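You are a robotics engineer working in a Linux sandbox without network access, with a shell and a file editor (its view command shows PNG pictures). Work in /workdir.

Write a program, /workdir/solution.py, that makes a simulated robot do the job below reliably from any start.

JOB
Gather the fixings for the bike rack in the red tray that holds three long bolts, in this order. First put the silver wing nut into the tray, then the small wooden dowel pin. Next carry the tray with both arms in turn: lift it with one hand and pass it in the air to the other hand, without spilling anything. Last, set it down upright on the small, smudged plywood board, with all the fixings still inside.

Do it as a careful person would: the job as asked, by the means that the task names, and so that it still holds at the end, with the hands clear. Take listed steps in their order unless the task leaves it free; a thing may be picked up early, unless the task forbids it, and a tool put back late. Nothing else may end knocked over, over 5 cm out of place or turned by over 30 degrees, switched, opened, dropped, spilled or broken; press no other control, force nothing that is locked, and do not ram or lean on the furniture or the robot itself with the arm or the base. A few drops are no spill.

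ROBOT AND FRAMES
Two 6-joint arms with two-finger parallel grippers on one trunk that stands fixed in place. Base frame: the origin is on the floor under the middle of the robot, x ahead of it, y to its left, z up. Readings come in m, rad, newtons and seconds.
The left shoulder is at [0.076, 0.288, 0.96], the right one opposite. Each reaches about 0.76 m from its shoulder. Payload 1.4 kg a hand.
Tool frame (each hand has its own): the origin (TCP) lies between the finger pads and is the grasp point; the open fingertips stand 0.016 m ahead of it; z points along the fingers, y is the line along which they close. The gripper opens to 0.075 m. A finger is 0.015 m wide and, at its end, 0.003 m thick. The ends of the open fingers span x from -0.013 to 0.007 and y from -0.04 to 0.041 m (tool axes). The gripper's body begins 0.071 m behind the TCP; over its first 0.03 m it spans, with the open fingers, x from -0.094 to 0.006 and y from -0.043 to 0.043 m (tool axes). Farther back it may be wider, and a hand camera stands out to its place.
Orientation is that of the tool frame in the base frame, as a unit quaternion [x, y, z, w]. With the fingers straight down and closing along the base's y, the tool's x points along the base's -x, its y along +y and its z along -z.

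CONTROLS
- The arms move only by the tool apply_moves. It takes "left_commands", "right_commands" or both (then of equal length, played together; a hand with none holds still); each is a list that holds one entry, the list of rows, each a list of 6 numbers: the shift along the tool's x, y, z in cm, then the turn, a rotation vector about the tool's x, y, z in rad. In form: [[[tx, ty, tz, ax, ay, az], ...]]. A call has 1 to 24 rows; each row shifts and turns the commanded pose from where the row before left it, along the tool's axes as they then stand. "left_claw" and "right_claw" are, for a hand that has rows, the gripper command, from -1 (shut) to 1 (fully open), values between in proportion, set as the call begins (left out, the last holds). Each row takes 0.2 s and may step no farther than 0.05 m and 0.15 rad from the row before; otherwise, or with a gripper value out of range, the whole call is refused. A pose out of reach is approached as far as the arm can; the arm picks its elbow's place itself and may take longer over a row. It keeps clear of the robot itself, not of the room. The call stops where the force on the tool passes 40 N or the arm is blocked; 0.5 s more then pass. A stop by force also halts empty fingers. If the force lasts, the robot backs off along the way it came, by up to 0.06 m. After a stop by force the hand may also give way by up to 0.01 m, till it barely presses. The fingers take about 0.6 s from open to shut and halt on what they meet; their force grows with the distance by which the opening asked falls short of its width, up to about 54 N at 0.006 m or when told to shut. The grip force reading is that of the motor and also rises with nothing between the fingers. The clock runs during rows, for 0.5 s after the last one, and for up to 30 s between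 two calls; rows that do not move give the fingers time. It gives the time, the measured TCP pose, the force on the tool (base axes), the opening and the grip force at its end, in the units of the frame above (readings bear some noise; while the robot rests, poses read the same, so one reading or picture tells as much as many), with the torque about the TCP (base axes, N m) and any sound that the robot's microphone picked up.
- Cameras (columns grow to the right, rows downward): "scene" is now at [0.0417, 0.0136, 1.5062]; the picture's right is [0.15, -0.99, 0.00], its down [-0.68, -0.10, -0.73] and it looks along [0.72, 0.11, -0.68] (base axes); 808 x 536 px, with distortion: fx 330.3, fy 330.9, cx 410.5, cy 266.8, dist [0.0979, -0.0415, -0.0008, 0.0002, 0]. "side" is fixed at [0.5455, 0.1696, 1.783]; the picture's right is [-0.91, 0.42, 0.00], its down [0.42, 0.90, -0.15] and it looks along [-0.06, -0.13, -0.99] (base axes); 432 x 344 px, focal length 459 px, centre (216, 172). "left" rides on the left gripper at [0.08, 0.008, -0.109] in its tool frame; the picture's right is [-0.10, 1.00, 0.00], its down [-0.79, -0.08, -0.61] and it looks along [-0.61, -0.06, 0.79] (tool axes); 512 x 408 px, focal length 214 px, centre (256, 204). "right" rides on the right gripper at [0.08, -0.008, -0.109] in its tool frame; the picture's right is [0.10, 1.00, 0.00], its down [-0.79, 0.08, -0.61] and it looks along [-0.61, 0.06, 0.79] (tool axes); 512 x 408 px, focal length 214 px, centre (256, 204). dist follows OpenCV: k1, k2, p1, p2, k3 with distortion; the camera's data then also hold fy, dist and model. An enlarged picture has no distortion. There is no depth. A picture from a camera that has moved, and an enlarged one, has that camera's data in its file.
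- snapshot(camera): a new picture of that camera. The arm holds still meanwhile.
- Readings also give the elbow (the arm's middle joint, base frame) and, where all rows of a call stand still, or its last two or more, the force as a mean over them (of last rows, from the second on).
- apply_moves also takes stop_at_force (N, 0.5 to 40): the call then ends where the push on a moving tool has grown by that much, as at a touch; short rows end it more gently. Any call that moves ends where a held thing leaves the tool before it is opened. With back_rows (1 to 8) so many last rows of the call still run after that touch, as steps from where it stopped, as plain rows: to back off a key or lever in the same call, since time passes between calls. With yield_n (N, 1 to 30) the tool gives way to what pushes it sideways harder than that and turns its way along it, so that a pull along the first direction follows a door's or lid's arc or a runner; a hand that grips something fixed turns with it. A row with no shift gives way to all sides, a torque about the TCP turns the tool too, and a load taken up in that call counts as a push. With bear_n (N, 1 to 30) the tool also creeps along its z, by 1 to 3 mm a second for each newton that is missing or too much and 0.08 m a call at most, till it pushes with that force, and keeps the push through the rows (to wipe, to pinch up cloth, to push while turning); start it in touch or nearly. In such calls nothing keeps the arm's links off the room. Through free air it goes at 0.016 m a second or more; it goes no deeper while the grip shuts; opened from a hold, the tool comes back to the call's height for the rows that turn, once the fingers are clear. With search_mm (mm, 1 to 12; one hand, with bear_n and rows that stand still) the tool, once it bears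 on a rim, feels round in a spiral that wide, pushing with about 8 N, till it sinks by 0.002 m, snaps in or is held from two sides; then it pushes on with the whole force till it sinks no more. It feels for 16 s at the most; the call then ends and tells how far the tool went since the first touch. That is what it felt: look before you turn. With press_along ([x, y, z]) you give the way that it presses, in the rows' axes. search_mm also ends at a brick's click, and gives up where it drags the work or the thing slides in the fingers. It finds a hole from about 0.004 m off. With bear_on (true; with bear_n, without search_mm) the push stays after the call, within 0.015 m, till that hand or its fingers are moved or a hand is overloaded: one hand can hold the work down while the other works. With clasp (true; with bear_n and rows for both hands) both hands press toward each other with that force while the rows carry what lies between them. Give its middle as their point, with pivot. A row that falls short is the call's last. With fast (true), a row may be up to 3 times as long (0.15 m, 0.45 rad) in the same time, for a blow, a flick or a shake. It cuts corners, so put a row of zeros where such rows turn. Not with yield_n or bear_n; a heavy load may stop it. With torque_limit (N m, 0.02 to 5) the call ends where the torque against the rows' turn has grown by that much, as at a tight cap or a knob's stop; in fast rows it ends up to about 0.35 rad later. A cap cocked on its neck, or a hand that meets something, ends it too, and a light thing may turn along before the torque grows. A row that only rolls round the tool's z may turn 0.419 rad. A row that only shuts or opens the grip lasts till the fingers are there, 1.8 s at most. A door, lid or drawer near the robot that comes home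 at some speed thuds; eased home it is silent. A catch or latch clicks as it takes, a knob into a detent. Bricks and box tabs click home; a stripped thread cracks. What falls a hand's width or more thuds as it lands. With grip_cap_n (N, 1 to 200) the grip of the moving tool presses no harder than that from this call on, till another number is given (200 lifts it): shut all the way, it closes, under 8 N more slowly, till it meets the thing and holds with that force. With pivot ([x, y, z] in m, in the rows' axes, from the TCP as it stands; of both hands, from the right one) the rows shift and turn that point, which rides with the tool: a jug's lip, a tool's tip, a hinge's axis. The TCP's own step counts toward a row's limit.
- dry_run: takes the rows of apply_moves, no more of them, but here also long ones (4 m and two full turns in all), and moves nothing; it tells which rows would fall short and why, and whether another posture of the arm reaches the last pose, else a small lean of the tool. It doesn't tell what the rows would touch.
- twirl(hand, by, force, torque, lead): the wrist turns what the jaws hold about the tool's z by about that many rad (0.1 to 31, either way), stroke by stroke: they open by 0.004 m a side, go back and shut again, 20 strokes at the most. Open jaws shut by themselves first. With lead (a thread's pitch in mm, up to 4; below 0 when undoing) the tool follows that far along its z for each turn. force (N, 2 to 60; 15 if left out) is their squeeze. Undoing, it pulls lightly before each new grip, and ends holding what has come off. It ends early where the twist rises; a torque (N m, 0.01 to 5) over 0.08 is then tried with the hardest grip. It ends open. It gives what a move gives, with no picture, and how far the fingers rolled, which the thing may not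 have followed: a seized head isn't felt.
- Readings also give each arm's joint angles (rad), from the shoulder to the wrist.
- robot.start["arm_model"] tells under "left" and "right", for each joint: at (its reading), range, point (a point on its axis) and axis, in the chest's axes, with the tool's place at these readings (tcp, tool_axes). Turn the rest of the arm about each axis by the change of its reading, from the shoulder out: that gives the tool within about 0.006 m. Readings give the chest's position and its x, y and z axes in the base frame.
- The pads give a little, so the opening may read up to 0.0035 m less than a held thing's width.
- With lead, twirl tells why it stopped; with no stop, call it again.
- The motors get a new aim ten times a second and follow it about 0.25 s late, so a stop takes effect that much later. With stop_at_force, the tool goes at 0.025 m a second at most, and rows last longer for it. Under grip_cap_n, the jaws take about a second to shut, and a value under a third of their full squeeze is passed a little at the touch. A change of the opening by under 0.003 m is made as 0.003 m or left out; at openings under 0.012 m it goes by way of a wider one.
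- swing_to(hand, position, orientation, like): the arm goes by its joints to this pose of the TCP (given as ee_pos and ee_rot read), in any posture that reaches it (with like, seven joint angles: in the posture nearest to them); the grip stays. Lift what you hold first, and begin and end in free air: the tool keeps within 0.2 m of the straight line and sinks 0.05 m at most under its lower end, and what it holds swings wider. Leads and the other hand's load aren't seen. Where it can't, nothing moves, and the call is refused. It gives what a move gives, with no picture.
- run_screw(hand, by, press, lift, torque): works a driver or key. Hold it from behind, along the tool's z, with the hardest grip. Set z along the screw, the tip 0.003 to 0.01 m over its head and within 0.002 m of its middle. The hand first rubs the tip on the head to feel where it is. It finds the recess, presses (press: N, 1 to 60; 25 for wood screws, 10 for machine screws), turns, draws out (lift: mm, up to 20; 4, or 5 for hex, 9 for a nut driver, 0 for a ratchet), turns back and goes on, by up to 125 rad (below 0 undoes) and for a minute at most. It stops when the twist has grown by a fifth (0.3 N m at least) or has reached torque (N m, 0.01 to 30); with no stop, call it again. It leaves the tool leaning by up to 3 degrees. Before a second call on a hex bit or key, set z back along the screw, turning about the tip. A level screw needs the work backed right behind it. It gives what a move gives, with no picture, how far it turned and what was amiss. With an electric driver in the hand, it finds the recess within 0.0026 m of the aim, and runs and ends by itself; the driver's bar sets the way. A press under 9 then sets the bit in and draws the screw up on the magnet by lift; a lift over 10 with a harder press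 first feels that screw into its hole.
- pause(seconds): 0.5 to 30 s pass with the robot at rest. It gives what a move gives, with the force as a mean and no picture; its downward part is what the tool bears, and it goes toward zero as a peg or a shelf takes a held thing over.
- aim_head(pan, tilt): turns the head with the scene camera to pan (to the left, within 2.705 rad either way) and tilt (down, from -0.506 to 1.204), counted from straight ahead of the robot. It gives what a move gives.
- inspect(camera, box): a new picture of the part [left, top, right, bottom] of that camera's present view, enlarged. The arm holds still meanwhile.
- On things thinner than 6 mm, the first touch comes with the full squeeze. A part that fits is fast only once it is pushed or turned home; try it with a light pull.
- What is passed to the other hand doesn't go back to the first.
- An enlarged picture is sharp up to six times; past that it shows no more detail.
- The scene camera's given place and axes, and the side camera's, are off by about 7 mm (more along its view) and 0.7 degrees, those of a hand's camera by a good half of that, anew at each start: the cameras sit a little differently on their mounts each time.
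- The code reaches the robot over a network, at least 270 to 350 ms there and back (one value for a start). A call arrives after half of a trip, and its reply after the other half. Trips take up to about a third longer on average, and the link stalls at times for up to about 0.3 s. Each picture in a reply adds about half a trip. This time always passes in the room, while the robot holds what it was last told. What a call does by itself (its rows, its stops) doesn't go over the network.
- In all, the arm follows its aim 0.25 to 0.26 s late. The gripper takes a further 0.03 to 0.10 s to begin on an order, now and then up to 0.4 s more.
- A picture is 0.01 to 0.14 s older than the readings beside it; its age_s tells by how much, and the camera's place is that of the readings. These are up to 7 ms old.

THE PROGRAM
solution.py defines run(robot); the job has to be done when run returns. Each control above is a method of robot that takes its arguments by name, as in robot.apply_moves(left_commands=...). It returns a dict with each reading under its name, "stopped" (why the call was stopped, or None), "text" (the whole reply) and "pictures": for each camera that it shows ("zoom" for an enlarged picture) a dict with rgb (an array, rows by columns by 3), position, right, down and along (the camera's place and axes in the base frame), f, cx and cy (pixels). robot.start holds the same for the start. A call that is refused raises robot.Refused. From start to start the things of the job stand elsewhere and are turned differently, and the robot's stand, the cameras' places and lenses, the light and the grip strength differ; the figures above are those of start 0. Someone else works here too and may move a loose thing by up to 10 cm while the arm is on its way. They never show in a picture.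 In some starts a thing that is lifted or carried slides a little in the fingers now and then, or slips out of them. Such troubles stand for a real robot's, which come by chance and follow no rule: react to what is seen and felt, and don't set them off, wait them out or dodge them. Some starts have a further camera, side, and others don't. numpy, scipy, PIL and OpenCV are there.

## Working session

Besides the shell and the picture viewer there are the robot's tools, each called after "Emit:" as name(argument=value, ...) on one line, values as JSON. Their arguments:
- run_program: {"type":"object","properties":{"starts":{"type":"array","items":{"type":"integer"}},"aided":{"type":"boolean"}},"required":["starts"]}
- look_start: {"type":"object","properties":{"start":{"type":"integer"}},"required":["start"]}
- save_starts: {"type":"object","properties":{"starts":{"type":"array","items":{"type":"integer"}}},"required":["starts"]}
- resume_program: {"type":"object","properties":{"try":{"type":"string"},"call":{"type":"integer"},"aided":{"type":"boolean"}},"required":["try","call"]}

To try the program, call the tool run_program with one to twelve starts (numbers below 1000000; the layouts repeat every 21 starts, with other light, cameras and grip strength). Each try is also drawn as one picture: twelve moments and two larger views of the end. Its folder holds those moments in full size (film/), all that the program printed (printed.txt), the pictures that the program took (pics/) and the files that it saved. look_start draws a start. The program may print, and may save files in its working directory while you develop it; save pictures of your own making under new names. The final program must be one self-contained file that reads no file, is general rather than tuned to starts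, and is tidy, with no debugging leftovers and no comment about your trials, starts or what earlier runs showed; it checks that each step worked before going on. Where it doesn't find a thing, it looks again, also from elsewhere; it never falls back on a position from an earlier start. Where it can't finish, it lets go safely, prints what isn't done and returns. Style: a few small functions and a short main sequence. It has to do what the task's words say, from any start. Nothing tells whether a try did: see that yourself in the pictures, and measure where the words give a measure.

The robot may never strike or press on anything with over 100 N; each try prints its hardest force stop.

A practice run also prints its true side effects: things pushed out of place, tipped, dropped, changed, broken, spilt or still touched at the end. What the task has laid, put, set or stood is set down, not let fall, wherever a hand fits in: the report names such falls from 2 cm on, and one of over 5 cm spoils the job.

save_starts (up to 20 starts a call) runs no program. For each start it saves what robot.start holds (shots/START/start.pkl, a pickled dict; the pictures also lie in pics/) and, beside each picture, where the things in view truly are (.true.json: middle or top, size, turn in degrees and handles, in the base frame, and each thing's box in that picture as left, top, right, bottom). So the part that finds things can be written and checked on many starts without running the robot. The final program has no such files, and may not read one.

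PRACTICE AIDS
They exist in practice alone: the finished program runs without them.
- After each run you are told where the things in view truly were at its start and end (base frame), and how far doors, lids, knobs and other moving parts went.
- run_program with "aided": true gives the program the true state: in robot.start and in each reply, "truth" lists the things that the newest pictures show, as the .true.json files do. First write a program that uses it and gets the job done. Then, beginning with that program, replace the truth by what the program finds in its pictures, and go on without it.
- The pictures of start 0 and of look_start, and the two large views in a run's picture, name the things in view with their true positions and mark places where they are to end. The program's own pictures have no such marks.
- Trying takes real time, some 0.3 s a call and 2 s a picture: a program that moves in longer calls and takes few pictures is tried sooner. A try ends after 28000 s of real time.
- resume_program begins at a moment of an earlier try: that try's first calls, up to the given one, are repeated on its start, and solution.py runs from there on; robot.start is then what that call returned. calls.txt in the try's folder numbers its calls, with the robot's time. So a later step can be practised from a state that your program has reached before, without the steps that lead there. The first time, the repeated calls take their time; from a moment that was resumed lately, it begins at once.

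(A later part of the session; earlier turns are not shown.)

Emit:
run_program(starts=[21,22,23,24,25,26,27,28,29,30,31,32], aided=true)

```text
start 21: the program ran to its end; ended at 46 s after 30 calls; force stops 0; side effects: none; picture: runs/009_start21/film.png
truly, at the start (base frame, m): wing nut middle [0.604, 0.082, 0.772], turned 129.0 degrees; bolt tray middle [0.587, 0.252, 0.782], turned -117.0 degrees; dowel pin middle [0.549, 0.029, 0.767], turned 102.0 degrees; rough plywood blank middle [0.628, -0.113, 0.771], turned -136.0 degrees; long bolt middle [0.561, 0.262, 0.773], turned -117.0 degrees; long bolt middle [0.588, 0.254, 0.773], turned 63.0 degrees; long bolt middle [0.611, 0.237, 0.773], turned -117.0 degrees
truly, at the end (base frame, m): wing nut middle [0.536, 0.127, 0.772], turned 127.0 degrees; bolt tray middle [0.587, 0.252, 0.782], turned -117.0 degrees; dowel pin middle [0.549, 0.029, 0.767], turned 102.0 degrees; rough plywood blank middle [0.628, -0.113, 0.771], turned -136.0 degrees; long bolt middle [0.561, 0.262, 0.773], turned -117.0 degrees
truly, parts that move: bench cupboard door turns from 0 (shut) to 105 (open) degrees: 0 at the start, 0 to 0 on the way, 0 at the end

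start 22: the program ran to its end; ended at 45 s after 30 calls; force stops 0; side effects: none; picture: runs/009_start22/film.png
truly, at the start (base frame, m): wing nut middle [0.535, -0.02, 0.772], turned 59.0 degrees; bolt tray middle [0.56, 0.191, 0.782], turned 67.0 degrees; dowel pin middle [0.423, 0.243, 0.767], turned 57.0 degrees; rough plywood blank middle [0.594, -0.179, 0.771], turned -136.0 degrees; long bolt middle [0.535, 0.204, 0.773], turned 67.0 degrees; long bolt middle [0.559, 0.189, 0.773], turned -113.0 degrees; long bolt middle [0.587, 0.182, 0.773], turned 67.0 degrees
truly, at the end (base frame, m): wing nut middle [0.535, -0.02, 0.772], turned 59.0 degrees; bolt tray middle [0.56, 0.191, 0.782], turned 67.0 degrees; dowel pin middle [0.423, 0.243, 0.767], turned 57.0 degrees; rough plywood blank middle [0.594, -0.179, 0.771], turned -136.0 degrees; plywood strip middle [0.665, 0.583, 0.784], turned -90.0 degrees; plywood strip middle [0.665, 0.584, 0.769], turned -90.0 degrees; long bolt middle [0.535, 0.204, 0.773], turned 67.0 degrees
truly, parts that move: bench cupboard door turns from 0 (shut) to 105 (open) degrees: 0 at the start, 0 to 0 on the way, 0 at the end

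start 23: the program ran to its end; ended at 45 s after 30 calls; force stops 0; side effects: none; picture: runs/009_start23/film.png
truly, at the start (base frame, m): wing nut middle [0.567, 0.032, 0.772], turned 12.0 degrees; bolt tray middle [0.674, 0.163, 0.782], turned -97.0 degrees; dowel pin middle [0.55, 0.241, 0.767], turned 32.0 degrees; rough plywood blank middle [0.543, -0.076, 0.771], turned -3.0 degrees; long bolt middle [0.646, 0.164, 0.773], turned -97.0 degrees; long bolt middle [0.674, 0.165, 0.773], turned 83.0 degrees; long bolt middle [0.702, 0.157, 0.773], turned -97.0 degrees
truly, at the end (base frame, m): wing nut middle [0.567, 0.032, 0.772], turned 12.0 degrees; bolt tray middle [0.674, 0.163, 0.782], turned -97.0 degrees; dowel pin middle [0.55, 0.241, 0.767], turned 32.0 degrees; rough plywood blank middle [0.543, -0.076, 0.771], turned -3.0 degrees
truly, parts that move: bench cupboard door turns from 0 (shut) to 105 (open) degrees: 0 at the start, 0 to 0 on the way, 0 at the end; top bench drawer slides from 0 (shut) to 400 (open) mm: 0 at the start, 0 to 0 on the way, 0 at the end

start 24: the program ran to its end; ended at 42 s after 30 calls; force stops 0; side effects: none; picture: runs/009_start24/film.png
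truly, at the start (base frame, m): wing nut middle [0.545, -0.044, 0.772], turned -48.0 degrees; bolt tray middle [0.629, 0.117, 0.782], turned -95.0 degrees; dowel pin middle [0.459, -0.017, 0.767], turned -15.0 degrees; rough plywood blank middle [0.509, -0.27, 0.771], turned -71.0 degrees; long bolt middle [0.601, 0.117, 0.773], turned -95.0 degrees; long bolt middle [0.629, 0.119, 0.773], turned 85.0 degrees
truly, at the end (base frame, m): wing nut middle [0.545, -0.044, 0.772], turned -48.0 degrees; bolt tray middle [0.629, 0.117, 0.782], turned -95.0 degrees; dowel pin middle [0.459, -0.017, 0.767], turned -15.0 degrees; rough plywood blank middle [0.509, -0.27, 0.771], turned -71.0 degrees
truly, parts that move: bench cupboard door turns from 0 (shut) to 105 (open) degrees: 0 at the start, 0 to 0 on the way, 0 at the end

start 25: the program ran to its end; ended at 43 s after 30 calls; force stops 0; side effects: none; picture: runs/009_start25/film.png
truly, at the start (base frame, m): wing nut middle [0.537, -0.03, 0.772], turned 125.0 degrees; bolt tray middle [0.583, 0.14, 0.782], turned 101.0 degrees; dowel pin middle [0.486, 0.16, 0.767], turned 62.0 degrees; rough plywood blank middle [0.496, -0.163, 0.771], turned -8.0 degrees; long bolt middle [0.555, 0.137, 0.773], turned 101.0 degrees; long bolt middle [0.584, 0.137, 0.773], turned -79.0 degrees; long bolt middle [0.61, 0.148, 0.773], turned 101.0 degrees
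truly, at the end (base frame, m): wing nut middle [0.537, -0.03, 0.772], turned 125.0 degrees; bolt tray middle [0.583, 0.14, 0.782], turned 101.0 degrees; dowel pin middle [0.486, 0.16, 0.767], turned 62.0 degrees; rough plywood blank middle [0.496, -0.163, 0.771], turned -8.0 degrees
truly, parts that move: bench cupboard door turns from 0 (shut) to 105 (open) degrees: 0 at the start, 0 to 0 on the way, 0 at the end

start 26: the program ran to its end; ended at 45 s after 30 calls; force stops 0; side effects: none; picture: runs/009_start26/film.png
truly, at the start (base frame, m): wing nut middle [0.456, 0.103, 0.772], turned 95.0 degrees; bolt tray middle [0.597, 0.149, 0.782], turned -172.0 degrees; dowel pin middle [0.461, 0.305, 0.767], turned 133.0 degrees; rough plywood blank middle [0.583, -0.113, 0.771], turned -50.0 degrees; long bolt middle [0.591, 0.176, 0.773], turned -172.0 degrees; long bolt middle [0.599, 0.149, 0.773], turned 8.0 degrees; long bolt middle [0.599, 0.121, 0.773], turned -172.0 degrees
truly, at the end (base frame, m): wing nut middle [0.456, 0.103, 0.772], turned 95.0 degrees; bolt tray middle [0.597, 0.149, 0.782], turned -172.0 degrees; dowel pin middle [0.461, 0.305, 0.767], turned 133.0 degrees; rough plywood blank middle [0.583, -0.113, 0.771], turned -50.0 degrees
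truly, parts that move: top bench drawer slides from 0 (shut) to 400 (open) mm: 0 at the start, 0 to 0 on the way, 0 at the end

start 27: the program ran to its end; ended at 43 s after 30 calls; force stops 0; side effects: none; picture: runs/009_start27/film.png
truly, at the start (base frame, m): wing nut middle [0.533, 0.016, 0.772], turned 109.0 degrees; bolt tray middle [0.581, 0.208, 0.782], turned 50.0 degrees; dowel pin middle [0.457, 0.164, 0.767], turned -132.0 degrees; rough plywood blank middle [0.568, -0.145, 0.771], turned 160.0 degrees; long bolt middle [0.561, 0.228, 0.773], turned 50.0 degrees; long bolt middle [0.579, 0.206, 0.773], turned -130.0 degrees; long bolt middle [0.604, 0.192, 0.773], turned 50.0 degrees
truly, at the end (base frame, m): wing nut middle [0.533, 0.016, 0.772], turned 109.0 degrees; bolt tray middle [0.581, 0.208, 0.782], turned 50.0 degrees; dowel pin middle [0.457, 0.164, 0.767], turned -132.0 degrees; rough plywood blank middle [0.568, -0.145, 0.771], turned 160.0 degrees; long bolt middle [0.561, 0.228, 0.773], turned 50.0 degrees
truly, parts that move: bench cupboard door turns from 0 (shut) to 105 (open) degrees: 0 at the start, 0 to 0 on the way, 0 at the end

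start 28: the program ran to its end; ended at 45 s after 30 calls; force stops 0; side effects: none; picture: runs/009_start28/film.png
truly, at the start (base frame, m): wing nut middle [0.397, 0.062, 0.772], turned -68.0 degrees; bolt tray middle [0.548, 0.168, 0.782], turned -26.0 degrees; dowel pin middle [0.401, 0.177, 0.767], turned -32.0 degrees; rough plywood blank middle [0.494, -0.114, 0.771], turned 148.0 degrees; long bolt middle [0.538, 0.142, 0.773], turned -26.0 degrees; long bolt middle [0.546, 0.169, 0.773], turned 154.0 degrees; long bolt middle [0.563, 0.192, 0.773], turned -26.0 degrees
truly, at the end (base frame, m): wing nut middle [0.397, 0.062, 0.772], turned -68.0 degrees; bolt tray middle [0.548, 0.168, 0.782], turned -26.0 degrees; dowel pin middle [0.401, 0.177, 0.767], turned -32.0 degrees; rough plywood blank middle [0.494, -0.114, 0.771], turned 148.0 degrees; plywood strip middle [0.665, 0.641, 0.784], turned -90.0 degrees; plywood strip middle [0.665, 0.642, 0.769], turned -90.0 degrees
truly, parts that move: bench cupboard door turns from 0 (shut) to 105 (open) degrees: 0 at the start, 0 to 0 on the way, 0 at the end

start 29: the program ran to its end; ended at 44 s after 30 calls; force stops 0; side effects: none; picture: runs/009_start29/film.png
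truly, at the start (base frame, m): wing nut middle [0.464, 0.092, 0.772], turned 157.0 degrees; bolt tray middle [0.483, 0.217, 0.782], turned 177.0 degrees; dowel pin middle [0.553, 0.048, 0.767], turned 121.0 degrees; rough plywood blank middle [0.557, -0.278, 0.771], turned 47.0 degrees; long bolt middle [0.479, 0.189, 0.773], turned 177.0 degrees; long bolt middle [0.485, 0.217, 0.773], turned -3.0 degrees; long bolt middle [0.482, 0.245, 0.773], turned 177.0 degrees; pencil middle [0.68, 0.1, 0.766], turned -78.0 degrees
truly, at the end (base frame, m): wing nut middle [0.464, 0.092, 0.772], turned 157.0 degrees; bolt tray middle [0.483, 0.217, 0.782], turned 177.0 degrees; dowel pin middle [0.553, 0.048, 0.767], turned 121.0 degrees; rough plywood blank middle [0.557, -0.278, 0.771], turned 47.0 degrees; long bolt middle [0.482, 0.245, 0.773], turned 177.0 degrees; long bolt middle [0.485, 0.217, 0.773], turned -3.0 degrees; long bolt middle [0.479, 0.189, 0.773], turned 177.0 degrees
truly, parts that move: bench cupboard door turns from 0 (shut) to 105 (open) degrees: 0 at the start, 0 to 0 on the way, 0 at the end

start 30: the program ran to its end; ended at 44 s after 30 calls; force stops 0; side effects: none; picture: runs/009_start30/film.png
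truly, at the start (base frame, m): wing nut middle [0.549, 0.133, 0.772], turned 110.0 degrees; bolt tray middle [0.66, 0.236, 0.782], turned 176.0 degrees; dowel pin middle [0.49, 0.228, 0.767], turned -67.0 degrees; rough plywood blank middle [0.63, -0.046, 0.771], turned -110.0 degrees; long bolt middle [0.662, 0.236, 0.773], turned -4.0 degrees; long bolt middle [0.656, 0.208, 0.773], turned 176.0 degrees; long bolt middle [0.66, 0.264, 0.773], turned 176.0 degrees
truly, at the end (base frame, m): wing nut middle [0.549, 0.133, 0.772], turned 110.0 degrees; bolt tray middle [0.66, 0.236, 0.782], turned 176.0 degrees; dowel pin middle [0.49, 0.228, 0.767], turned -67.0 degrees; rough plywood blank middle [0.63, -0.046, 0.771], turned -110.0 degrees
truly, parts that move: top bench drawer slides from 0 (shut) to 400 (open) mm: 0 at the start, 0 to 0 on the way, 0 at the end

start 31: the program ran to its end; ended at 41 s after 30 calls; force stops 0; side effects: none; picture: runs/009_start31/film.png
truly, at the start (base frame, m): wing nut middle [0.46, -0.036, 0.772], turned -16.0 degrees; bolt tray middle [0.562, 0.147, 0.782], turned 0.0 degrees; dowel pin middle [0.439, 0.25, 0.767], turned 74.0 degrees; rough plywood blank middle [0.574, -0.201, 0.771], turned -51.0 degrees; long bolt middle [0.565, 0.175, 0.773], turned 0.0 degrees; long bolt middle [0.56, 0.147, 0.773], turned 180.0 degrees; long bolt middle [0.564, 0.119, 0.773], turned 0.0 degrees; pencil middle [0.68, 0.15, 0.766], turned -78.0 degrees
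truly, at the end (base frame, m): wing nut middle [0.46, -0.036, 0.772], turned -16.0 degrees; bolt tray middle [0.562, 0.147, 0.782], turned 0.0 degrees; dowel pin middle [0.439, 0.25, 0.767], turned 74.0 degrees; rough plywood blank middle [0.574, -0.201, 0.771], turned -51.0 degrees
truly, parts that move: bench cupboard door turns from 0 (shut) to 105 (open) degrees: 0 at the start, 0 to 0 on the way, 0 at the end

start 32: the program ran to its end; ended at 42 s after 30 calls; force stops 0; side effects: none; picture: runs/009_start32/film.png
truly, at the start (base frame, m): wing nut middle [0.543, 0.11, 0.772], turned 65.0 degrees; bolt tray middle [0.525, 0.307, 0.782], turned -127.0 degrees; dowel pin middle [0.505, 0.082, 0.767], turned 81.0 degrees; rough plywood blank middle [0.492, -0.063, 0.771], turned 27.0 degrees; long bolt middle [0.501, 0.322, 0.773], turned -127.0 degrees; long bolt middle [0.527, 0.309, 0.773], turned 53.0 degrees; long bolt middle [0.546, 0.288, 0.773], turned -127.0 degrees
truly, at the end (base frame, m): wing nut middle [0.543, 0.11, 0.772], turned 65.0 degrees; bolt tray middle [0.525, 0.307, 0.782], turned -127.0 degrees; dowel pin middle [0.505, 0.082, 0.767], turned 81.0 degrees; rough plywood blank middle [0.492, -0.063, 0.771], turned 27.0 degrees; long bolt middle [0.546, 0.288, 0.773], turned -127.0 degrees; long bolt middle [0.527, 0.309, 0.773], turned 53.0 degrees; pencil middle [0.73, 0.1, 0.766], turned -78.0 degrees; long bolt middle [0.501, 0.322, 0.773], turned -127.0 degrees; wooden roller middle [0.881, 0.32, 0.792], turned -13.0 degrees
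truly, parts that move: bench cupboard door turns from 0 (shut) to 105 (open) degrees: 0 at the start, 0 to 0 on the way, 0 at the end
```

Emit:
run_program(starts=[33,34,35,36,37,38,39,40,41,44,48,56], aided=true)

```text
start 33: the program ran to its end; ended at 39 s after 30 calls; force stops 0; side effects: none; picture: runs/010_start33/film.png
truly, at the start (base frame, m): wing nut middle [0.543, -0.012, 0.772], turned 8.0 degrees; bolt tray middle [0.605, 0.214, 0.782], turned 95.0 degrees; dowel pin middle [0.465, 0.225, 0.767], turned -31.0 degrees; rough plywood blank middle [0.5, -0.274, 0.771], turned -143.0 degrees; long bolt middle [0.577, 0.214, 0.773], turned 96.0 degrees; long bolt middle [0.605, 0.212, 0.773], turned -84.0 degrees; long bolt middle [0.633, 0.219, 0.773], turned 96.0 degrees
truly, at the end (base frame, m): wing nut middle [0.542, -0.098, 0.772], turned 8.0 degrees; bolt tray middle [0.605, 0.214, 0.782], turned 95.0 degrees; dowel pin middle [0.465, 0.225, 0.767], turned -31.0 degrees; rough plywood blank middle [0.5, -0.274, 0.771], turned -143.0 degrees
truly, parts that move: bench cupboard door turns from 0 (shut) to 105 (open) degrees: 0 at the start, 0 to 0 on the way, 0 at the end; top bench drawer slides from 0 (shut) to 400 (open) mm: 0 at the start, 0 to 0 on the way, 0 at the end

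start 34: the program ran to its end; ended at 39 s after 30 calls; force stops 0; side effects: none; picture: runs/010_start34/film.png
truly, at the start (base frame, m): wing nut middle [0.407, 0.059, 0.772], turned 4.0 degrees; bolt tray middle [0.528, 0.351, 0.782], turned -75.0 degrees; dowel pin middle [0.426, 0.214, 0.767], turned 146.0 degrees; rough plywood blank middle [0.43, -0.123, 0.771], turned 78.0 degrees; long bolt middle [0.502, 0.341, 0.773], turned -75.0 degrees; long bolt middle [0.527, 0.353, 0.773], turned 105.0 degrees; long bolt middle [0.556, 0.356, 0.773], turned -75.0 degrees
truly, at the end (base frame, m): wing nut middle [0.407, 0.059, 0.772], turned 4.0 degrees; bolt tray middle [0.528, 0.351, 0.782], turned -75.0 degrees; dowel pin middle [0.426, 0.214, 0.767], turned 146.0 degrees; rough plywood blank middle [0.43, -0.123, 0.771], turned 78.0 degrees; long bolt middle [0.502, 0.341, 0.773], turned -75.0 degrees; long bolt middle [0.527, 0.353, 0.773], turned 105.0 degrees; long bolt middle [0.556, 0.356, 0.773], turned -75.0 degrees; plywood strip middle [0.665, 0.675, 0.784], turned -90.0 degrees
truly, parts that move: bench cupboard door turns from 0 (shut) to 105 (open) degrees: 0 at the start, 0 to 0 on the way, 0 at the end

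start 35: the program ran to its end; ended at 42 s after 30 calls; force stops 0; side effects: none; picture: runs/010_start35/film.png
truly, at the start (base frame, m): wing nut middle [0.575, -0.058, 0.772], turned -55.0 degrees; bolt tray middle [0.528, 0.114, 0.782], turned 0.0 degrees; dowel pin middle [0.471, 0.2, 0.767], turned 159.0 degrees; rough plywood blank middle [0.636, -0.23, 0.771], turned -86.0 degrees; long bolt middle [0.53, 0.142, 0.773], turned 0.0 degrees; long bolt middle [0.526, 0.114, 0.773], turned -180.0 degrees; long bolt middle [0.53, 0.086, 0.773], turned 0.0 degrees
truly, at the end (base frame, m): wing nut middle [0.575, -0.058, 0.772], turned -55.0 degrees; bolt tray middle [0.528, 0.114, 0.782], turned 0.0 degrees; dowel pin middle [0.471, 0.2, 0.767], turned 159.0 degrees; rough plywood blank middle [0.636, -0.23, 0.771], turned -86.0 degrees
truly, parts that move: bench cupboard door turns from 0 (shut) to 105 (open) degrees: 0 at the start, 0 to 0 on the way, 0 at the end

start 36: the program ran to its end; ended at 43 s after 30 calls; force stops 0; side effects: none; picture: runs/010_start36/film.png
truly, at the start (base frame, m): wing nut middle [0.465, 0.072, 0.772], turned 63.0 degrees; bolt tray middle [0.58, 0.164, 0.782], turned -104.0 degrees; dowel pin middle [0.449, 0.222, 0.767], turned 73.0 degrees; rough plywood blank middle [0.533, -0.188, 0.771], turned -107.0 degrees; long bolt middle [0.552, 0.168, 0.773], turned -104.0 degrees; long bolt middle [0.581, 0.166, 0.773], turned 76.0 degrees; long bolt middle [0.607, 0.155, 0.773], turned -104.0 degrees
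truly, at the end (base frame, m): wing nut middle [0.465, 0.072, 0.772], turned 63.0 degrees; bolt tray middle [0.58, 0.164, 0.782], turned -104.0 degrees; dowel pin middle [0.449, 0.222, 0.767], turned 73.0 degrees; rough plywood blank middle [0.533, -0.188, 0.771], turned -107.0 degrees
truly, parts that move: bench cupboard door turns from 0 (shut) to 105 (open) degrees: 0 at the start, 0 to 0 on the way, 0 at the end; top bench drawer slides from 0 (shut) to 400 (open) mm: 0 at the start, 0 to 0 on the way, 0 at the end

start 37: the program ran to its end; ended at 46 s after 30 calls; force stops 0; side effects: none; picture: runs/010_start37/film.png
truly, at the start (base frame, m): wing nut middle [0.588, 0.138, 0.772], turned -124.0 degrees; bolt tray middle [0.579, 0.284, 0.782], turned -64.0 degrees; dowel pin middle [0.467, 0.234, 0.767], turned -83.0 degrees; rough plywood blank middle [0.586, -0.107, 0.771], turned 56.0 degrees; long bolt middle [0.555, 0.27, 0.773], turned -64.0 degrees; long bolt middle [0.578, 0.286, 0.773], turned 116.0 degrees; long bolt middle [0.605, 0.294, 0.773], turned -64.0 degrees
truly, at the end (base frame, m): wing nut middle [0.588, 0.138, 0.772], turned -124.0 degrees; bolt tray middle [0.579, 0.284, 0.782], turned -64.0 degrees; dowel pin middle [0.467, 0.234, 0.767], turned -83.0 degrees; rough plywood blank middle [0.586, -0.107, 0.771], turned 56.0 degrees; long bolt middle [0.555, 0.27, 0.773], turned -64.0 degrees; long bolt middle [0.578, 0.286, 0.773], turned 116.0 degrees; long bolt middle [0.605, 0.294, 0.773], turned -64.0 degrees
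truly, parts that move: top bench drawer slides from 0 (shut) to 400 (open) mm: 0 at the start, 0 to 0 on the way, 0 at the end

start 38: the program ran to its end; ended at 43 s after 30 calls; force stops 0; side effects: none; picture: runs/010_start38/film.png
truly, at the start (base frame, m): wing nut middle [0.517, 0.092, 0.772], turned -70.0 degrees; bolt tray middle [0.664, 0.182, 0.782], turned -96.0 degrees; dowel pin middle [0.511, 0.21, 0.767], turned 1.0 degrees; rough plywood blank middle [0.658, -0.207, 0.771], turned 43.0 degrees; long bolt middle [0.636, 0.182, 0.773], turned -96.0 degrees; long bolt middle [0.664, 0.184, 0.773], turned 84.0 degrees
truly, at the end (base frame, m): wing nut middle [0.517, 0.092, 0.772], turned -70.0 degrees; bolt tray middle [0.664, 0.182, 0.782], turned -96.0 degrees; dowel pin middle [0.511, 0.21, 0.767], turned 1.0 degrees; rough plywood blank middle [0.658, -0.207, 0.771], turned 43.0 degrees
truly, parts that move: bench cupboard door turns from 0 (shut) to 105 (open) degrees: 0 at the start, 0 to 0 on the way, 0 at the end

start 39: the program ran to its end; ended at 43 s after 30 calls; force stops 0; side effects: none; picture: runs/010_start39/film.png
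truly, at the start (base frame, m): wing nut middle [0.485, -0.04, 0.772], turned -93.0 degrees; bolt tray middle [0.591, 0.16, 0.782], turned 121.0 degrees; dowel pin middle [0.439, 0.017, 0.767], turned -110.0 degrees; rough plywood blank middle [0.54, -0.323, 0.771], turned -30.0 degrees; long bolt middle [0.566, 0.148, 0.773], turned 121.0 degrees; long bolt middle [0.592, 0.158, 0.773], turned -59.0 degrees; long bolt middle [0.614, 0.176, 0.773], turned 121.0 degrees
truly, at the end (base frame, m): wing nut middle [0.485, -0.04, 0.772], turned -93.0 degrees; bolt tray middle [0.591, 0.16, 0.782], turned 121.0 degrees; dowel pin middle [0.439, 0.017, 0.767], turned -110.0 degrees; rough plywood blank middle [0.54, -0.323, 0.771], turned -30.0 degrees
truly, parts that move: bench cupboard door turns from 0 (shut) to 105 (open) degrees: 0 at the start, 0 to 0 on the way, 0 at the end

start 40: the program ran to its end; ended at 48 s after 30 calls; force stops 0; side effects: none; picture: runs/010_start40/film.png
truly, at the start (base frame, m): wing nut middle [0.497, 0.273, 0.772], turned 99.0 degrees; bolt tray middle [0.592, 0.115, 0.782], turned -168.0 degrees; dowel pin middle [0.514, 0.364, 0.767], turned -14.0 degrees; rough plywood blank middle [0.648, -0.106, 0.771], turned -19.0 degrees; long bolt middle [0.594, 0.115, 0.773], turned 12.0 degrees; long bolt middle [0.595, 0.087, 0.773], turned -168.0 degrees; long bolt middle [0.584, 0.142, 0.773], turned -168.0 degrees
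truly, at the end (base frame, m): wing nut middle [0.496, 0.188, 0.772], turned 89.0 degrees; bolt tray middle [0.592, 0.115, 0.782], turned -168.0 degrees; dowel pin middle [0.514, 0.364, 0.767], turned -14.0 degrees; rough plywood blank middle [0.648, -0.106, 0.771], turned -19.0 degrees
truly, parts that move: top bench drawer slides from 0 (shut) to 400 (open) mm: 0 at the start, 0 to 0 on the way, 0 at the end

start 41: the program ran to its end; ended at 40 s after 30 calls; force stops 0; side effects: none; picture: runs/010_start41/film.png
truly, at the start (base frame, m): wing nut middle [0.536, 0.082, 0.772], turned -27.0 degrees; bolt tray middle [0.448, 0.343, 0.782], turned 67.0 degrees; dowel pin middle [0.503, 0.177, 0.767], turned -147.0 degrees; rough plywood blank middle [0.425, -0.151, 0.771], turned -100.0 degrees; long bolt middle [0.423, 0.356, 0.773], turned 67.0 degrees; long bolt middle [0.447, 0.341, 0.773], turned -113.0 degrees; long bolt middle [0.475, 0.334, 0.773], turned 67.0 degrees
truly, at the end (base frame, m): wing nut middle [0.536, 0.082, 0.772], turned -27.0 degrees; bolt tray middle [0.448, 0.343, 0.782], turned 67.0 degrees; dowel pin middle [0.503, 0.177, 0.767], turned -147.0 degrees; rough plywood blank middle [0.425, -0.151, 0.771], turned -100.0 degrees; long bolt middle [0.423, 0.356, 0.773], turned 67.0 degrees; long bolt middle [0.447, 0.341, 0.773], turned -113.0 degrees; long bolt middle [0.475, 0.334, 0.773], turned 67.0 degrees; plywood strip middle [0.665, 0.612, 0.784], turned -90.0 degrees; plywood strip middle [0.665, 0.613, 0.769], turned -90.0 degrees
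truly, parts that move: top bench drawer slides from 0 (shut) to 400 (open) mm: 0 at the start, 0 to 0 on the way, 0 at the end; bench cupboard door turns from 0 (shut) to 105 (open) degrees: 0 at the start, 0 to 0 on the way, 0 at the end

start 44: the program ran to its end; ended at 44 s after 30 calls; force stops 0; side effects: none; picture: runs/010_start44/film.png
truly, at the start (base frame, m): wing nut middle [0.567, 0.032, 0.772], turned 12.0 degrees; bolt tray middle [0.674, 0.163, 0.782], turned -97.0 degrees; dowel pin middle [0.55, 0.241, 0.767], turned 32.0 degrees; rough plywood blank middle [0.543, -0.076, 0.771], turned -3.0 degrees; long bolt middle [0.646, 0.164, 0.773], turned -97.0 degrees; long bolt middle [0.674, 0.165, 0.773], turned 83.0 degrees; long bolt middle [0.702, 0.157, 0.773], turned -97.0 degrees
truly, at the end (base frame, m): wing nut middle [0.567, 0.032, 0.772], turned 12.0 degrees; bolt tray middle [0.674, 0.163, 0.782], turned -97.0 degrees; dowel pin middle [0.55, 0.241, 0.767], turned 32.0 degrees; rough plywood blank middle [0.543, -0.076, 0.771], turned -3.0 degrees
truly, parts that move: bench cupboard door turns from 0 (shut) to 105 (open) degrees: 0 at the start, 0 to 0 on the way, 0 at the end; top bench drawer slides from 0 (shut) to 400 (open) mm: 0 at the start, 0 to 0 on the way, 0 at the end

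start 48: the program ran to its end; ended at 45 s after 30 calls; force stops 0; side effects: none; picture: runs/010_start48/film.png
truly, at the start (base frame, m): wing nut middle [0.533, 0.016, 0.772], turned 109.0 degrees; bolt tray middle [0.581, 0.208, 0.782], turned 50.0 degrees; dowel pin middle [0.457, 0.164, 0.767], turned -132.0 degrees; rough plywood blank middle [0.568, -0.145, 0.771], turned 160.0 degrees; long bolt middle [0.561, 0.228, 0.773], turned 50.0 degrees; long bolt middle [0.579, 0.206, 0.773], turned -130.0 degrees; long bolt middle [0.604, 0.192, 0.773], turned 50.0 degrees
truly, at the end (base frame, m): wing nut middle [0.533, 0.016, 0.772], turned 109.0 degrees; bolt tray middle [0.581, 0.208, 0.782], turned 50.0 degrees; dowel pin middle [0.457, 0.164, 0.767], turned -132.0 degrees; rough plywood blank middle [0.568, -0.145, 0.771], turned 160.0 degrees; long bolt middle [0.561, 0.228, 0.773], turned 50.0 degrees
truly, parts that move: bench cupboard door turns from 0 (shut) to 105 (open) degrees: 0 at the start, 0 to 0 on the way, 0 at the end

start 56: the program ran to its end; ended at 41 s after 27 calls; force stops 0; side effects: none; picture: runs/010_start56/film.png
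truly, at the start (base frame, m): wing nut middle [0.575, -0.058, 0.772], turned -55.0 degrees; bolt tray middle [0.528, 0.114, 0.782], turned 0.0 degrees; dowel pin middle [0.471, 0.2, 0.767], turned 159.0 degrees; rough plywood blank middle [0.636, -0.23, 0.771], turned -86.0 degrees; long bolt middle [0.53, 0.142, 0.773], turned 0.0 degrees; long bolt middle [0.526, 0.114, 0.773], turned 180.0 degrees; long bolt middle [0.53, 0.086, 0.773], turned 0.0 degrees
truly, at the end (base frame, m): wing nut middle [0.595, -0.134, 0.772], turned -50.0 degrees; bolt tray middle [0.528, 0.114, 0.782], turned 0.0 degrees; dowel pin middle [0.471, 0.2, 0.767], turned 159.0 degrees; rough plywood blank middle [0.636, -0.23, 0.771], turned -86.0 degrees
truly, parts that move: bench cupboard door turns from 0 (shut) to 105 (open) degrees: 0 at the start, 0 to 0 on the way, 0 at the end
```

```bash
cd /workdir; ls; ls dev tools; ls runs | head -80; cat dev/kin.py; cat dev/path0.py
```

```text
dev
pics
runs
shots
solution.py
start0
tools
view
dev:
kin.py
path0.py
probe2.py
probe3.py
probe4.py
probe5.py
probe_common.py
vis0.py

tools:
mont.py
summ.py
t_kin.py
t_side.py
t_small.py
t_tray.py
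t_tray2.py
003_start0
004_start0
004_start1
004_start13
004_start2
004_start4
004_start8
005_start0
006_start0
007_start0
008_start0
009_start21
009_start22
009_start23
009_start24
009_start25
009_start26
009_start27
009_start28
009_start29
009_start30
009_start31
009_start32
010_start33
010_start34
010_start35
010_start36
010_start37
010_start38
010_start39
010_start40
010_start41
010_start44
010_start48
010_start56
import numpy as np
from scipy.spatial.transform import Rotation

UP = np.array([0.0, 0.0, 1.0])
JOINTS = [0, 1, 3, 4, 5, 6]


def unit(v):
    return v / np.linalg.norm(v, axis=-1, keepdims=True)


def dot(a, b):
    return np.sum(a * b, axis=-1)


def wrap(angle, period=2 * np.pi):
    return (angle + period / 2) % period - period / 2


def turn(vector):
    """Rotation matrices of rotation vectors."""
    vector = np.asarray(vector, float)
    return Rotation.from_rotvec(vector.reshape(-1, 3)).as_matrix().reshape(vector.shape + (3,))


def frame(position=(0, 0, 0), axes=np.eye(3)):
    position, axes = np.asarray(position, float), np.asarray(axes, float)
    pose = np.zeros(np.broadcast_shapes(position.shape[:-1], axes.shape[:-2]) + (4, 4))
    pose[..., :3, :3], pose[..., :3, 3], pose[..., 3, 3] = axes, position, 1
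    return pose


def angle_about(axis, a, b):
    return np.arctan2(dot(axis, np.cross(a, b)), dot(a, b) - dot(a, axis) * dot(b, axis))


class Chain:
    """Closed-form kinematics of one arm."""

    def __init__(self, model, chest):
        self.rest = np.array(model["at"])[JOINTS]
        self.limits = np.array(model["range"])[JOINTS]
        self.points = np.array(model["point"])[JOINTS] + chest
        self.axes = unit(np.array(model["axis"])[JOINTS])
        self.tool = frame(np.array(model["tcp"]) + chest,
                          Rotation.from_matrix(np.array(model["tool_axes"]).T).as_matrix())
        self.wrist = self.points[5] + self.axes[5] * dot(self.points[4] - self.points[5], self.axes[5])

    def links(self, joints):
        moved, out = np.eye(4), []
        for axis, point, change in zip(self.axes, self.points, np.moveaxis(joints - self.rest, -1, 0)):
            axes = turn(change[..., None] * axis)
            moved = moved @ frame(point - axes @ point, axes)
            out.append(moved)
        return out

    def pose(self, joints):
        return self.links(joints)[-1] @ self.tool

    def solve(self, pose):
        """Joint angles for tool poses, and their least distance from a limit or from full stretch."""
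        moved = pose @ np.linalg.inv(self.tool)
        axes = moved[..., :3, :3]
        wrist = axes @ self.wrist + moved[..., :3, 3] - self.points[0]
        ahead = np.cross(self.axes[1], UP)
        q1 = angle_about(self.axes[0], ahead, wrist)
        first = turn(q1[..., None] * self.axes[0])
        pitch_axis, roll_axis = first @ self.axes[1], axes @ self.axes[5]
        side = np.sign(dot(np.cross(self.axes[1], self.axes[5]), self.axes[4]))
        yaw_axis = side * unit(np.cross(pitch_axis, roll_axis))
        pitch = angle_about(pitch_axis, first @ self.axes[4], yaw_axis)
        q5 = angle_about(yaw_axis, turn(pitch[..., None] * pitch_axis) @ first @ self.axes[5], roll_axis)
        q6 = angle_about(roll_axis, yaw_axis, axes @ self.axes[4])
        shoulder, elbow, fourth, centre = (complex(dot(p - self.points[0], ahead), p[2] - self.points[0, 2])
                                           for p in (*self.points[1:4], self.wrist))
        goal = np.hypot(wrist[..., 0], wrist[..., 1]) + 1j * wrist[..., 2]
        goal = goal - (centre - fourth) * np.exp(-1j * pitch) - shoulder
        upper, fore = elbow - shoulder, fourth - elbow
        cosine = (abs(goal) ** 2 - abs(upper) ** 2 - abs(fore) ** 2) / (2 * abs(upper * fore))
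        bend = np.arccos(np.clip(cosine, -1, 1))
        q2 = np.angle(upper * (abs(upper) + abs(fore) * np.exp(-1j * bend)) / goal)
        q3 = bend + np.angle(fore / upper)
        joints = self.rest + np.stack([q1, q2, q3, pitch - q2 - q3, q5, q6], -1)
        joints[..., 5] = wrap(joints[..., 5])
        room = np.minimum(joints - self.limits[:, 0], self.limits[:, 1] - joints).min(-1)
        return joints, np.minimum(room, 8 * (abs(upper) + abs(fore) - abs(goal)))


def hand_axes(yaw, lean=0.0, roll=0.0):
    """Fingers down with the camera behind, seen along yaw; leaned forward, then rolled about that heading."""
    yaw, lean, roll = np.broadcast_arrays(*(np.asarray(a, float)[..., None] for a in (yaw, lean, roll)))
    return turn(yaw * UP) @ turn(roll * [1, 0, 0]) @ turn(lean * [0, -1, 0]) @ np.diag([-1.0, 1.0, -1.0])
def to_coords(pose, base):
    x, y = pose[:2, 3] - base[:2]
    yaw, roll, pitch = Rotation.from_matrix(pose[:3, :3] @ np.diag([-1.0, 1, -1])).as_euler("ZXY")
    az = np.arctan2(y, x)
    return np.array([az, np.hypot(x, y), pose[2, 3], wrap(yaw - az), -pitch, roll])
def from_coords(c, base):
    return frame(np.stack([base[0] + c[:, 1] * np.cos(c[:, 0]), base[1] + c[:, 1] * np.sin(c[:, 0]), c[:, 2]], 1), hand_axes(c[:, 0] + c[:, 3], c[:, 4], c[:, 5]))
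def arc_rows(s,h,P,step=0.035):
    b=s.C[h].points[0]; a=to_coords(s.cmd[h],b); c=to_coords(P,b)
    for n in range(1,25):
        W=from_coords(np.linspace(a,c,n+1),b); D=np.linalg.inv(W[:-1])@W[1:]
        rv=Rotation.from_matrix(D[:,:3,:3]).as_rotvec()
        if np.linalg.norm(D[:,:3,3],axis=1).max()<=step and np.linalg.norm(rv,axis=1).max()<=min(.145,step*4): break
    return np.c_[100*D[:,:3,3],rv].tolist()
P.rows=arc_rows
```

```bash
cd /workdir; cat dev/probe_common.py; cat dev/probe4.py; cat dev/vis0.py; cat tools/mont.py
```

```text
import pickle
class P:
    def __init__(s,robot):
        s.robot=robot; s.r=r=robot.start
        s.T={t['name']:t for t in r.get('truth',[])}
        s.C={h:Chain(r['arm_model'][h],np.array(r['chest position'])) for h in('left','right')}
        s.cmd={h:s.meas(h) for h in s.C}; s.log=[]; s.f=open('trace.txt','w')
        s.park={'left':frame([0.30,0.52,1.0],hand_axes(0.6,0.3)),'right':frame([0.30,-0.52,1.0],hand_axes(-0.6,0.3))}
    def say(s,*a): print(*a,file=s.f,flush=True)
    def meas(s,h): return frame(s.r[h+'_ee_pos'],Rotation.from_quat(s.r[h+'_ee_rot']).as_matrix())
    def rows(s,h,P,step=0.035):
        P0=s.cmd[h]; rv=Rotation.from_matrix(P0[:3,:3].T@P[:3,:3]).as_rotvec(); d=P[:3,3]-P0[:3,3]
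        n=int(min(24,max(1,np.ceil(np.linalg.norm(d)/step),np.ceil(np.linalg.norm(rv)/(step*3.7)))))
        R=P0[:3,:3];rows=[]
        for i in range(n):
            rows.append([float(x) for x in list(100*R.T@d/n)+list(rv/n)]); R=R@turn(rv/n)
        return rows
    def go(s,h,P,step=0.035,tag='',**k):
        s.r=r=s.robot.apply_moves(**{h+'_commands':[s.rows(h,P,step)]},**k)
        s.T.update({t['name']:t for t in r.get('truth',[])})
        s.cmd[h]=P
        q=np.array(r[h+'_joint angles'])[JOINTS]; qc=s.C[h].solve(P)[0]; M=s.meas(h)
        extra=[l for l in r['text'].split('\n') if not l.startswith(('time','left_','right_','chest','head')) and 'joints allow' not in l]
        s.say(h[0],tag,'z %.4f'%M[2,3],'err',np.round(1000*(M-P)[:3,3],1),'lag',np.round(1000*(qc-q)).astype(int),r['stopped'] or '','F',r[h+'_ft_force'],'op',r[h+'_opening'],r[h+'_finger_force'],*extra)
        s.log.append(dict(kind='move',hand=h,cmd=P,tag=tag,r={a:b for a,b in r.items() if a not in('pictures','truth')}))
        return r
    def snap(s,c,tag=''):
        r=s.robot.snapshot(camera=c); s.T.update({t['name']:t for t in r.get('truth',[])}); s.log.append(dict(kind='pic',cam=c,tag=tag,pic=r['pictures'][c],truth=r.get('truth'))); return r['pictures'][c]
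    def zoom(s,c,box,tag=''):
        r=s.robot.inspect(camera=c,box=[int(b) for b in box]); s.log.append(dict(kind='zoom',cam=c,tag=tag,pic=r['pictures']['zoom'],truth=r.get('truth'))); return r['pictures']['zoom']
    def save(s): pickle.dump(dict(log=s.log,start=dict(s.robot.start),T=s.T),open('log.pkl','wb'))
def proj(cam,P):
    d=np.array(P)-cam['position']; z=d@cam['along']
    return np.array([cam['cx']+cam['f']*(d@cam['right'])/z,cam['cy']+cam['f']*(d@cam['down'])/z])
def run(robot):
    p=P(robot); go=p.go
    for h in p.C: go(h,p.park[h],tag='park')
    robot.aim_head(pan=0.0,tilt=0.95); cam=p.snap('scene','full')
    def box(x0,x1,y0,y1):
        u=np.array([proj(cam,[x,y,0.762]) for x in(x0,x1) for y in(y0,y1)]); return [*u.min(0),*u.max(0)]
    p.zoom('scene',box(.33,.82,-.46,.5),'all')
    p.zoom('scene',box(.35,.76,-.02,.48),'tileL'); p.zoom('scene',box(.35,.76,-.42,.08),'tileR')
    T=dict(p.T)
    def pick(h,c,yaws,hz,lean0=0.3):
        g=np.array(np.meshgrid(yaws,np.arange(-30,31,5),np.arange(0,46,5),np.arange(-20,21,2.5))).reshape(4,-1)
        R=hand_axes(np.radians(g[0]+g[1]),np.radians(g[2]),np.radians(g[3])); q=np.array([*c[:2],0.762])-R[...,2]*0.016
        ok=np.minimum(p.C[h].solve(frame(q+[0,0,hz[0]],R))[1],p.C[h].solve(frame(q+[0,0,hz[1]],R))[1])>0.08
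        k=((g[1]/20)**2+((g[2]-10)/35)**2+(g[3]/8)**2+1e3*~ok).argmin()
        return frame(q[k],R[k]) if ok[k] else None
    for h,n in(('left','bolt tray'),('right','rough plywood blank')):
        c=np.array(T[n]['centre']); b=p.C[h].points[0]; az=np.arctan2(*(c-b)[1::-1])
        G=pick(h,c+0.01*np.array([np.cos(az),np.sin(az),0]),[np.degrees(az)],(.11,.11))
        go(h,frame([0,0,.11])@G,tag=n); p.snap(h,n); p.zoom(h,[156,90,356,250],'fingers')
        if h=='left':
            for m in('wing nut','dowel pin'):
                for k in range(2):
                    t=p.T[m]; G=pick(h,t['centre'],[t['yaw'],t['yaw']+180],(0.02,.08))
                    if G is None: break
                    go(h,frame([0,0,.09])@G,left_claw=-0.1,tag=m); pic=p.snap(h,m)
                    if np.linalg.norm(np.array(p.T[m]['centre'])-t['centre'])>0.005: p.say('MOVED at hover',m); continue
                    u=proj(pic,t['centre']); p.zoom(h,[u[0]-80,max(0,u[1]-64),u[0]+80,max(0,u[1]-64)+128],m)
                    go(h,frame([0,0,.032])@G,tag=m); p.snap(h,m); p.zoom(h,[176,70,336,198],m)
                    go(h,frame([0,0,.09])@G); break
        go(h,p.park[h],tag='park')
    p.snap('scene','end')
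    for n in T:
        if n!='long bolt' and np.linalg.norm(np.array(p.T[n]['centre'])-T[n]['centre'])>0.003: p.say('MOVED',n,T[n],p.T[n])
    p.save()
import cv2
from scipy.optimize import least_squares

def cam_pose(pic):
    return frame(pic["position"], Rotation.from_matrix(np.array([pic["right"], pic["down"], pic["along"]]).T).as_matrix())
def to_px(pic, pts):
    z=np.maximum(pts[...,2:],1e-3)
    return pts[...,:2]/z*[pic['f'],pic.get('fy',pic['f'])]+[pic['cx']-0.5,pic['cy']-0.5]
def carry(pose,pts): return pts@pose[:3,:3].T+pose[:3,3]
def ring(l,w,r,z):
    a=np.linspace(0,np.pi/2,5); q=np.stack([l/2-r+r*np.cos(a),w/2-r+r*np.sin(a),z+0*a],1)
    return np.concatenate([q*[sx,sy,1] for sx in(1,-1) for sy in(1,-1)])
def hull_dist(px,pts):
    h=cv2.convexHull(px.astype(np.float32),returnPoints=False)[:,0]; h=px[h]
    e=np.roll(h,-1,0)-h; n=unit(np.stack([e[:,1],-e[:,0]],1)+1e-12)
    return (pts@n.T-dot(n,h)).max(1)
def redness(rgb):
    f=cv2.GaussianBlur(rgb.astype(np.float32),(0,0),0.7)
    return (f[...,0]-1.9*f[...,1])/(f.sum(-1)+30), f
def red_edge(rgb):
    r,f=redness(rgb); m=((r>0.03)&(f[...,0]>35)).astype(np.uint8)
    k=max(3,rgb.shape[1]//130)|1
    o=cv2.morphologyEx(m,cv2.MORPH_OPEN,np.ones((k,k),np.uint8))
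    cs,_=cv2.findContours(o,cv2.RETR_EXTERNAL,cv2.CHAIN_APPROX_NONE)
    c=max(cs,key=cv2.contourArea)[:,0]
    dark=cv2.dilate(((f.max(-1)<75)&(f[...,0]<1.35*f[...,1]+3)).astype(np.uint8),np.ones((7,7),np.uint8))
    keep=(dark[c[:,1],c[:,0]]==0)&(c.min(1)>2)&(c[:,0]<rgb.shape[1]-3)&(c[:,1]<rgb.shape[0]-3)
    return c[keep].astype(float)
import sys,cv2,numpy as np
def mont(files,out,cols,scale=1,labels=None):
    ims=[cv2.imread(f) if isinstance(f,str) else f for f in files]
    ims=[cv2.resize(i,None,fx=scale,fy=scale,interpolation=cv2.INTER_AREA if scale<1 else cv2.INTER_CUBIC) for i in ims]
    h=max(i.shape[0] for i in ims); w=max(i.shape[1] for i in ims)
    rows=(len(ims)+cols-1)//cols
    M=np.zeros((rows*h,cols*w,3),np.uint8)
    for k,i in enumerate(ims):
        r,c=divmod(k,cols); M[r*h:r*h+i.shape[0],c*w:c*w+i.shape[1]]=i
        lab=labels[k] if labels else (files[k][-28:] if isinstance(files[k],str) else str(k))
        cv2.putText(M,lab,(c*w+3,r*h+14),0,0.45,(0,255,255),1)
    cv2.imwrite(out,M)
if __name__=='__main__':
    mont(sys.argv[4:],sys.argv[1],int(sys.argv[2]),float(sys.argv[3]))
```

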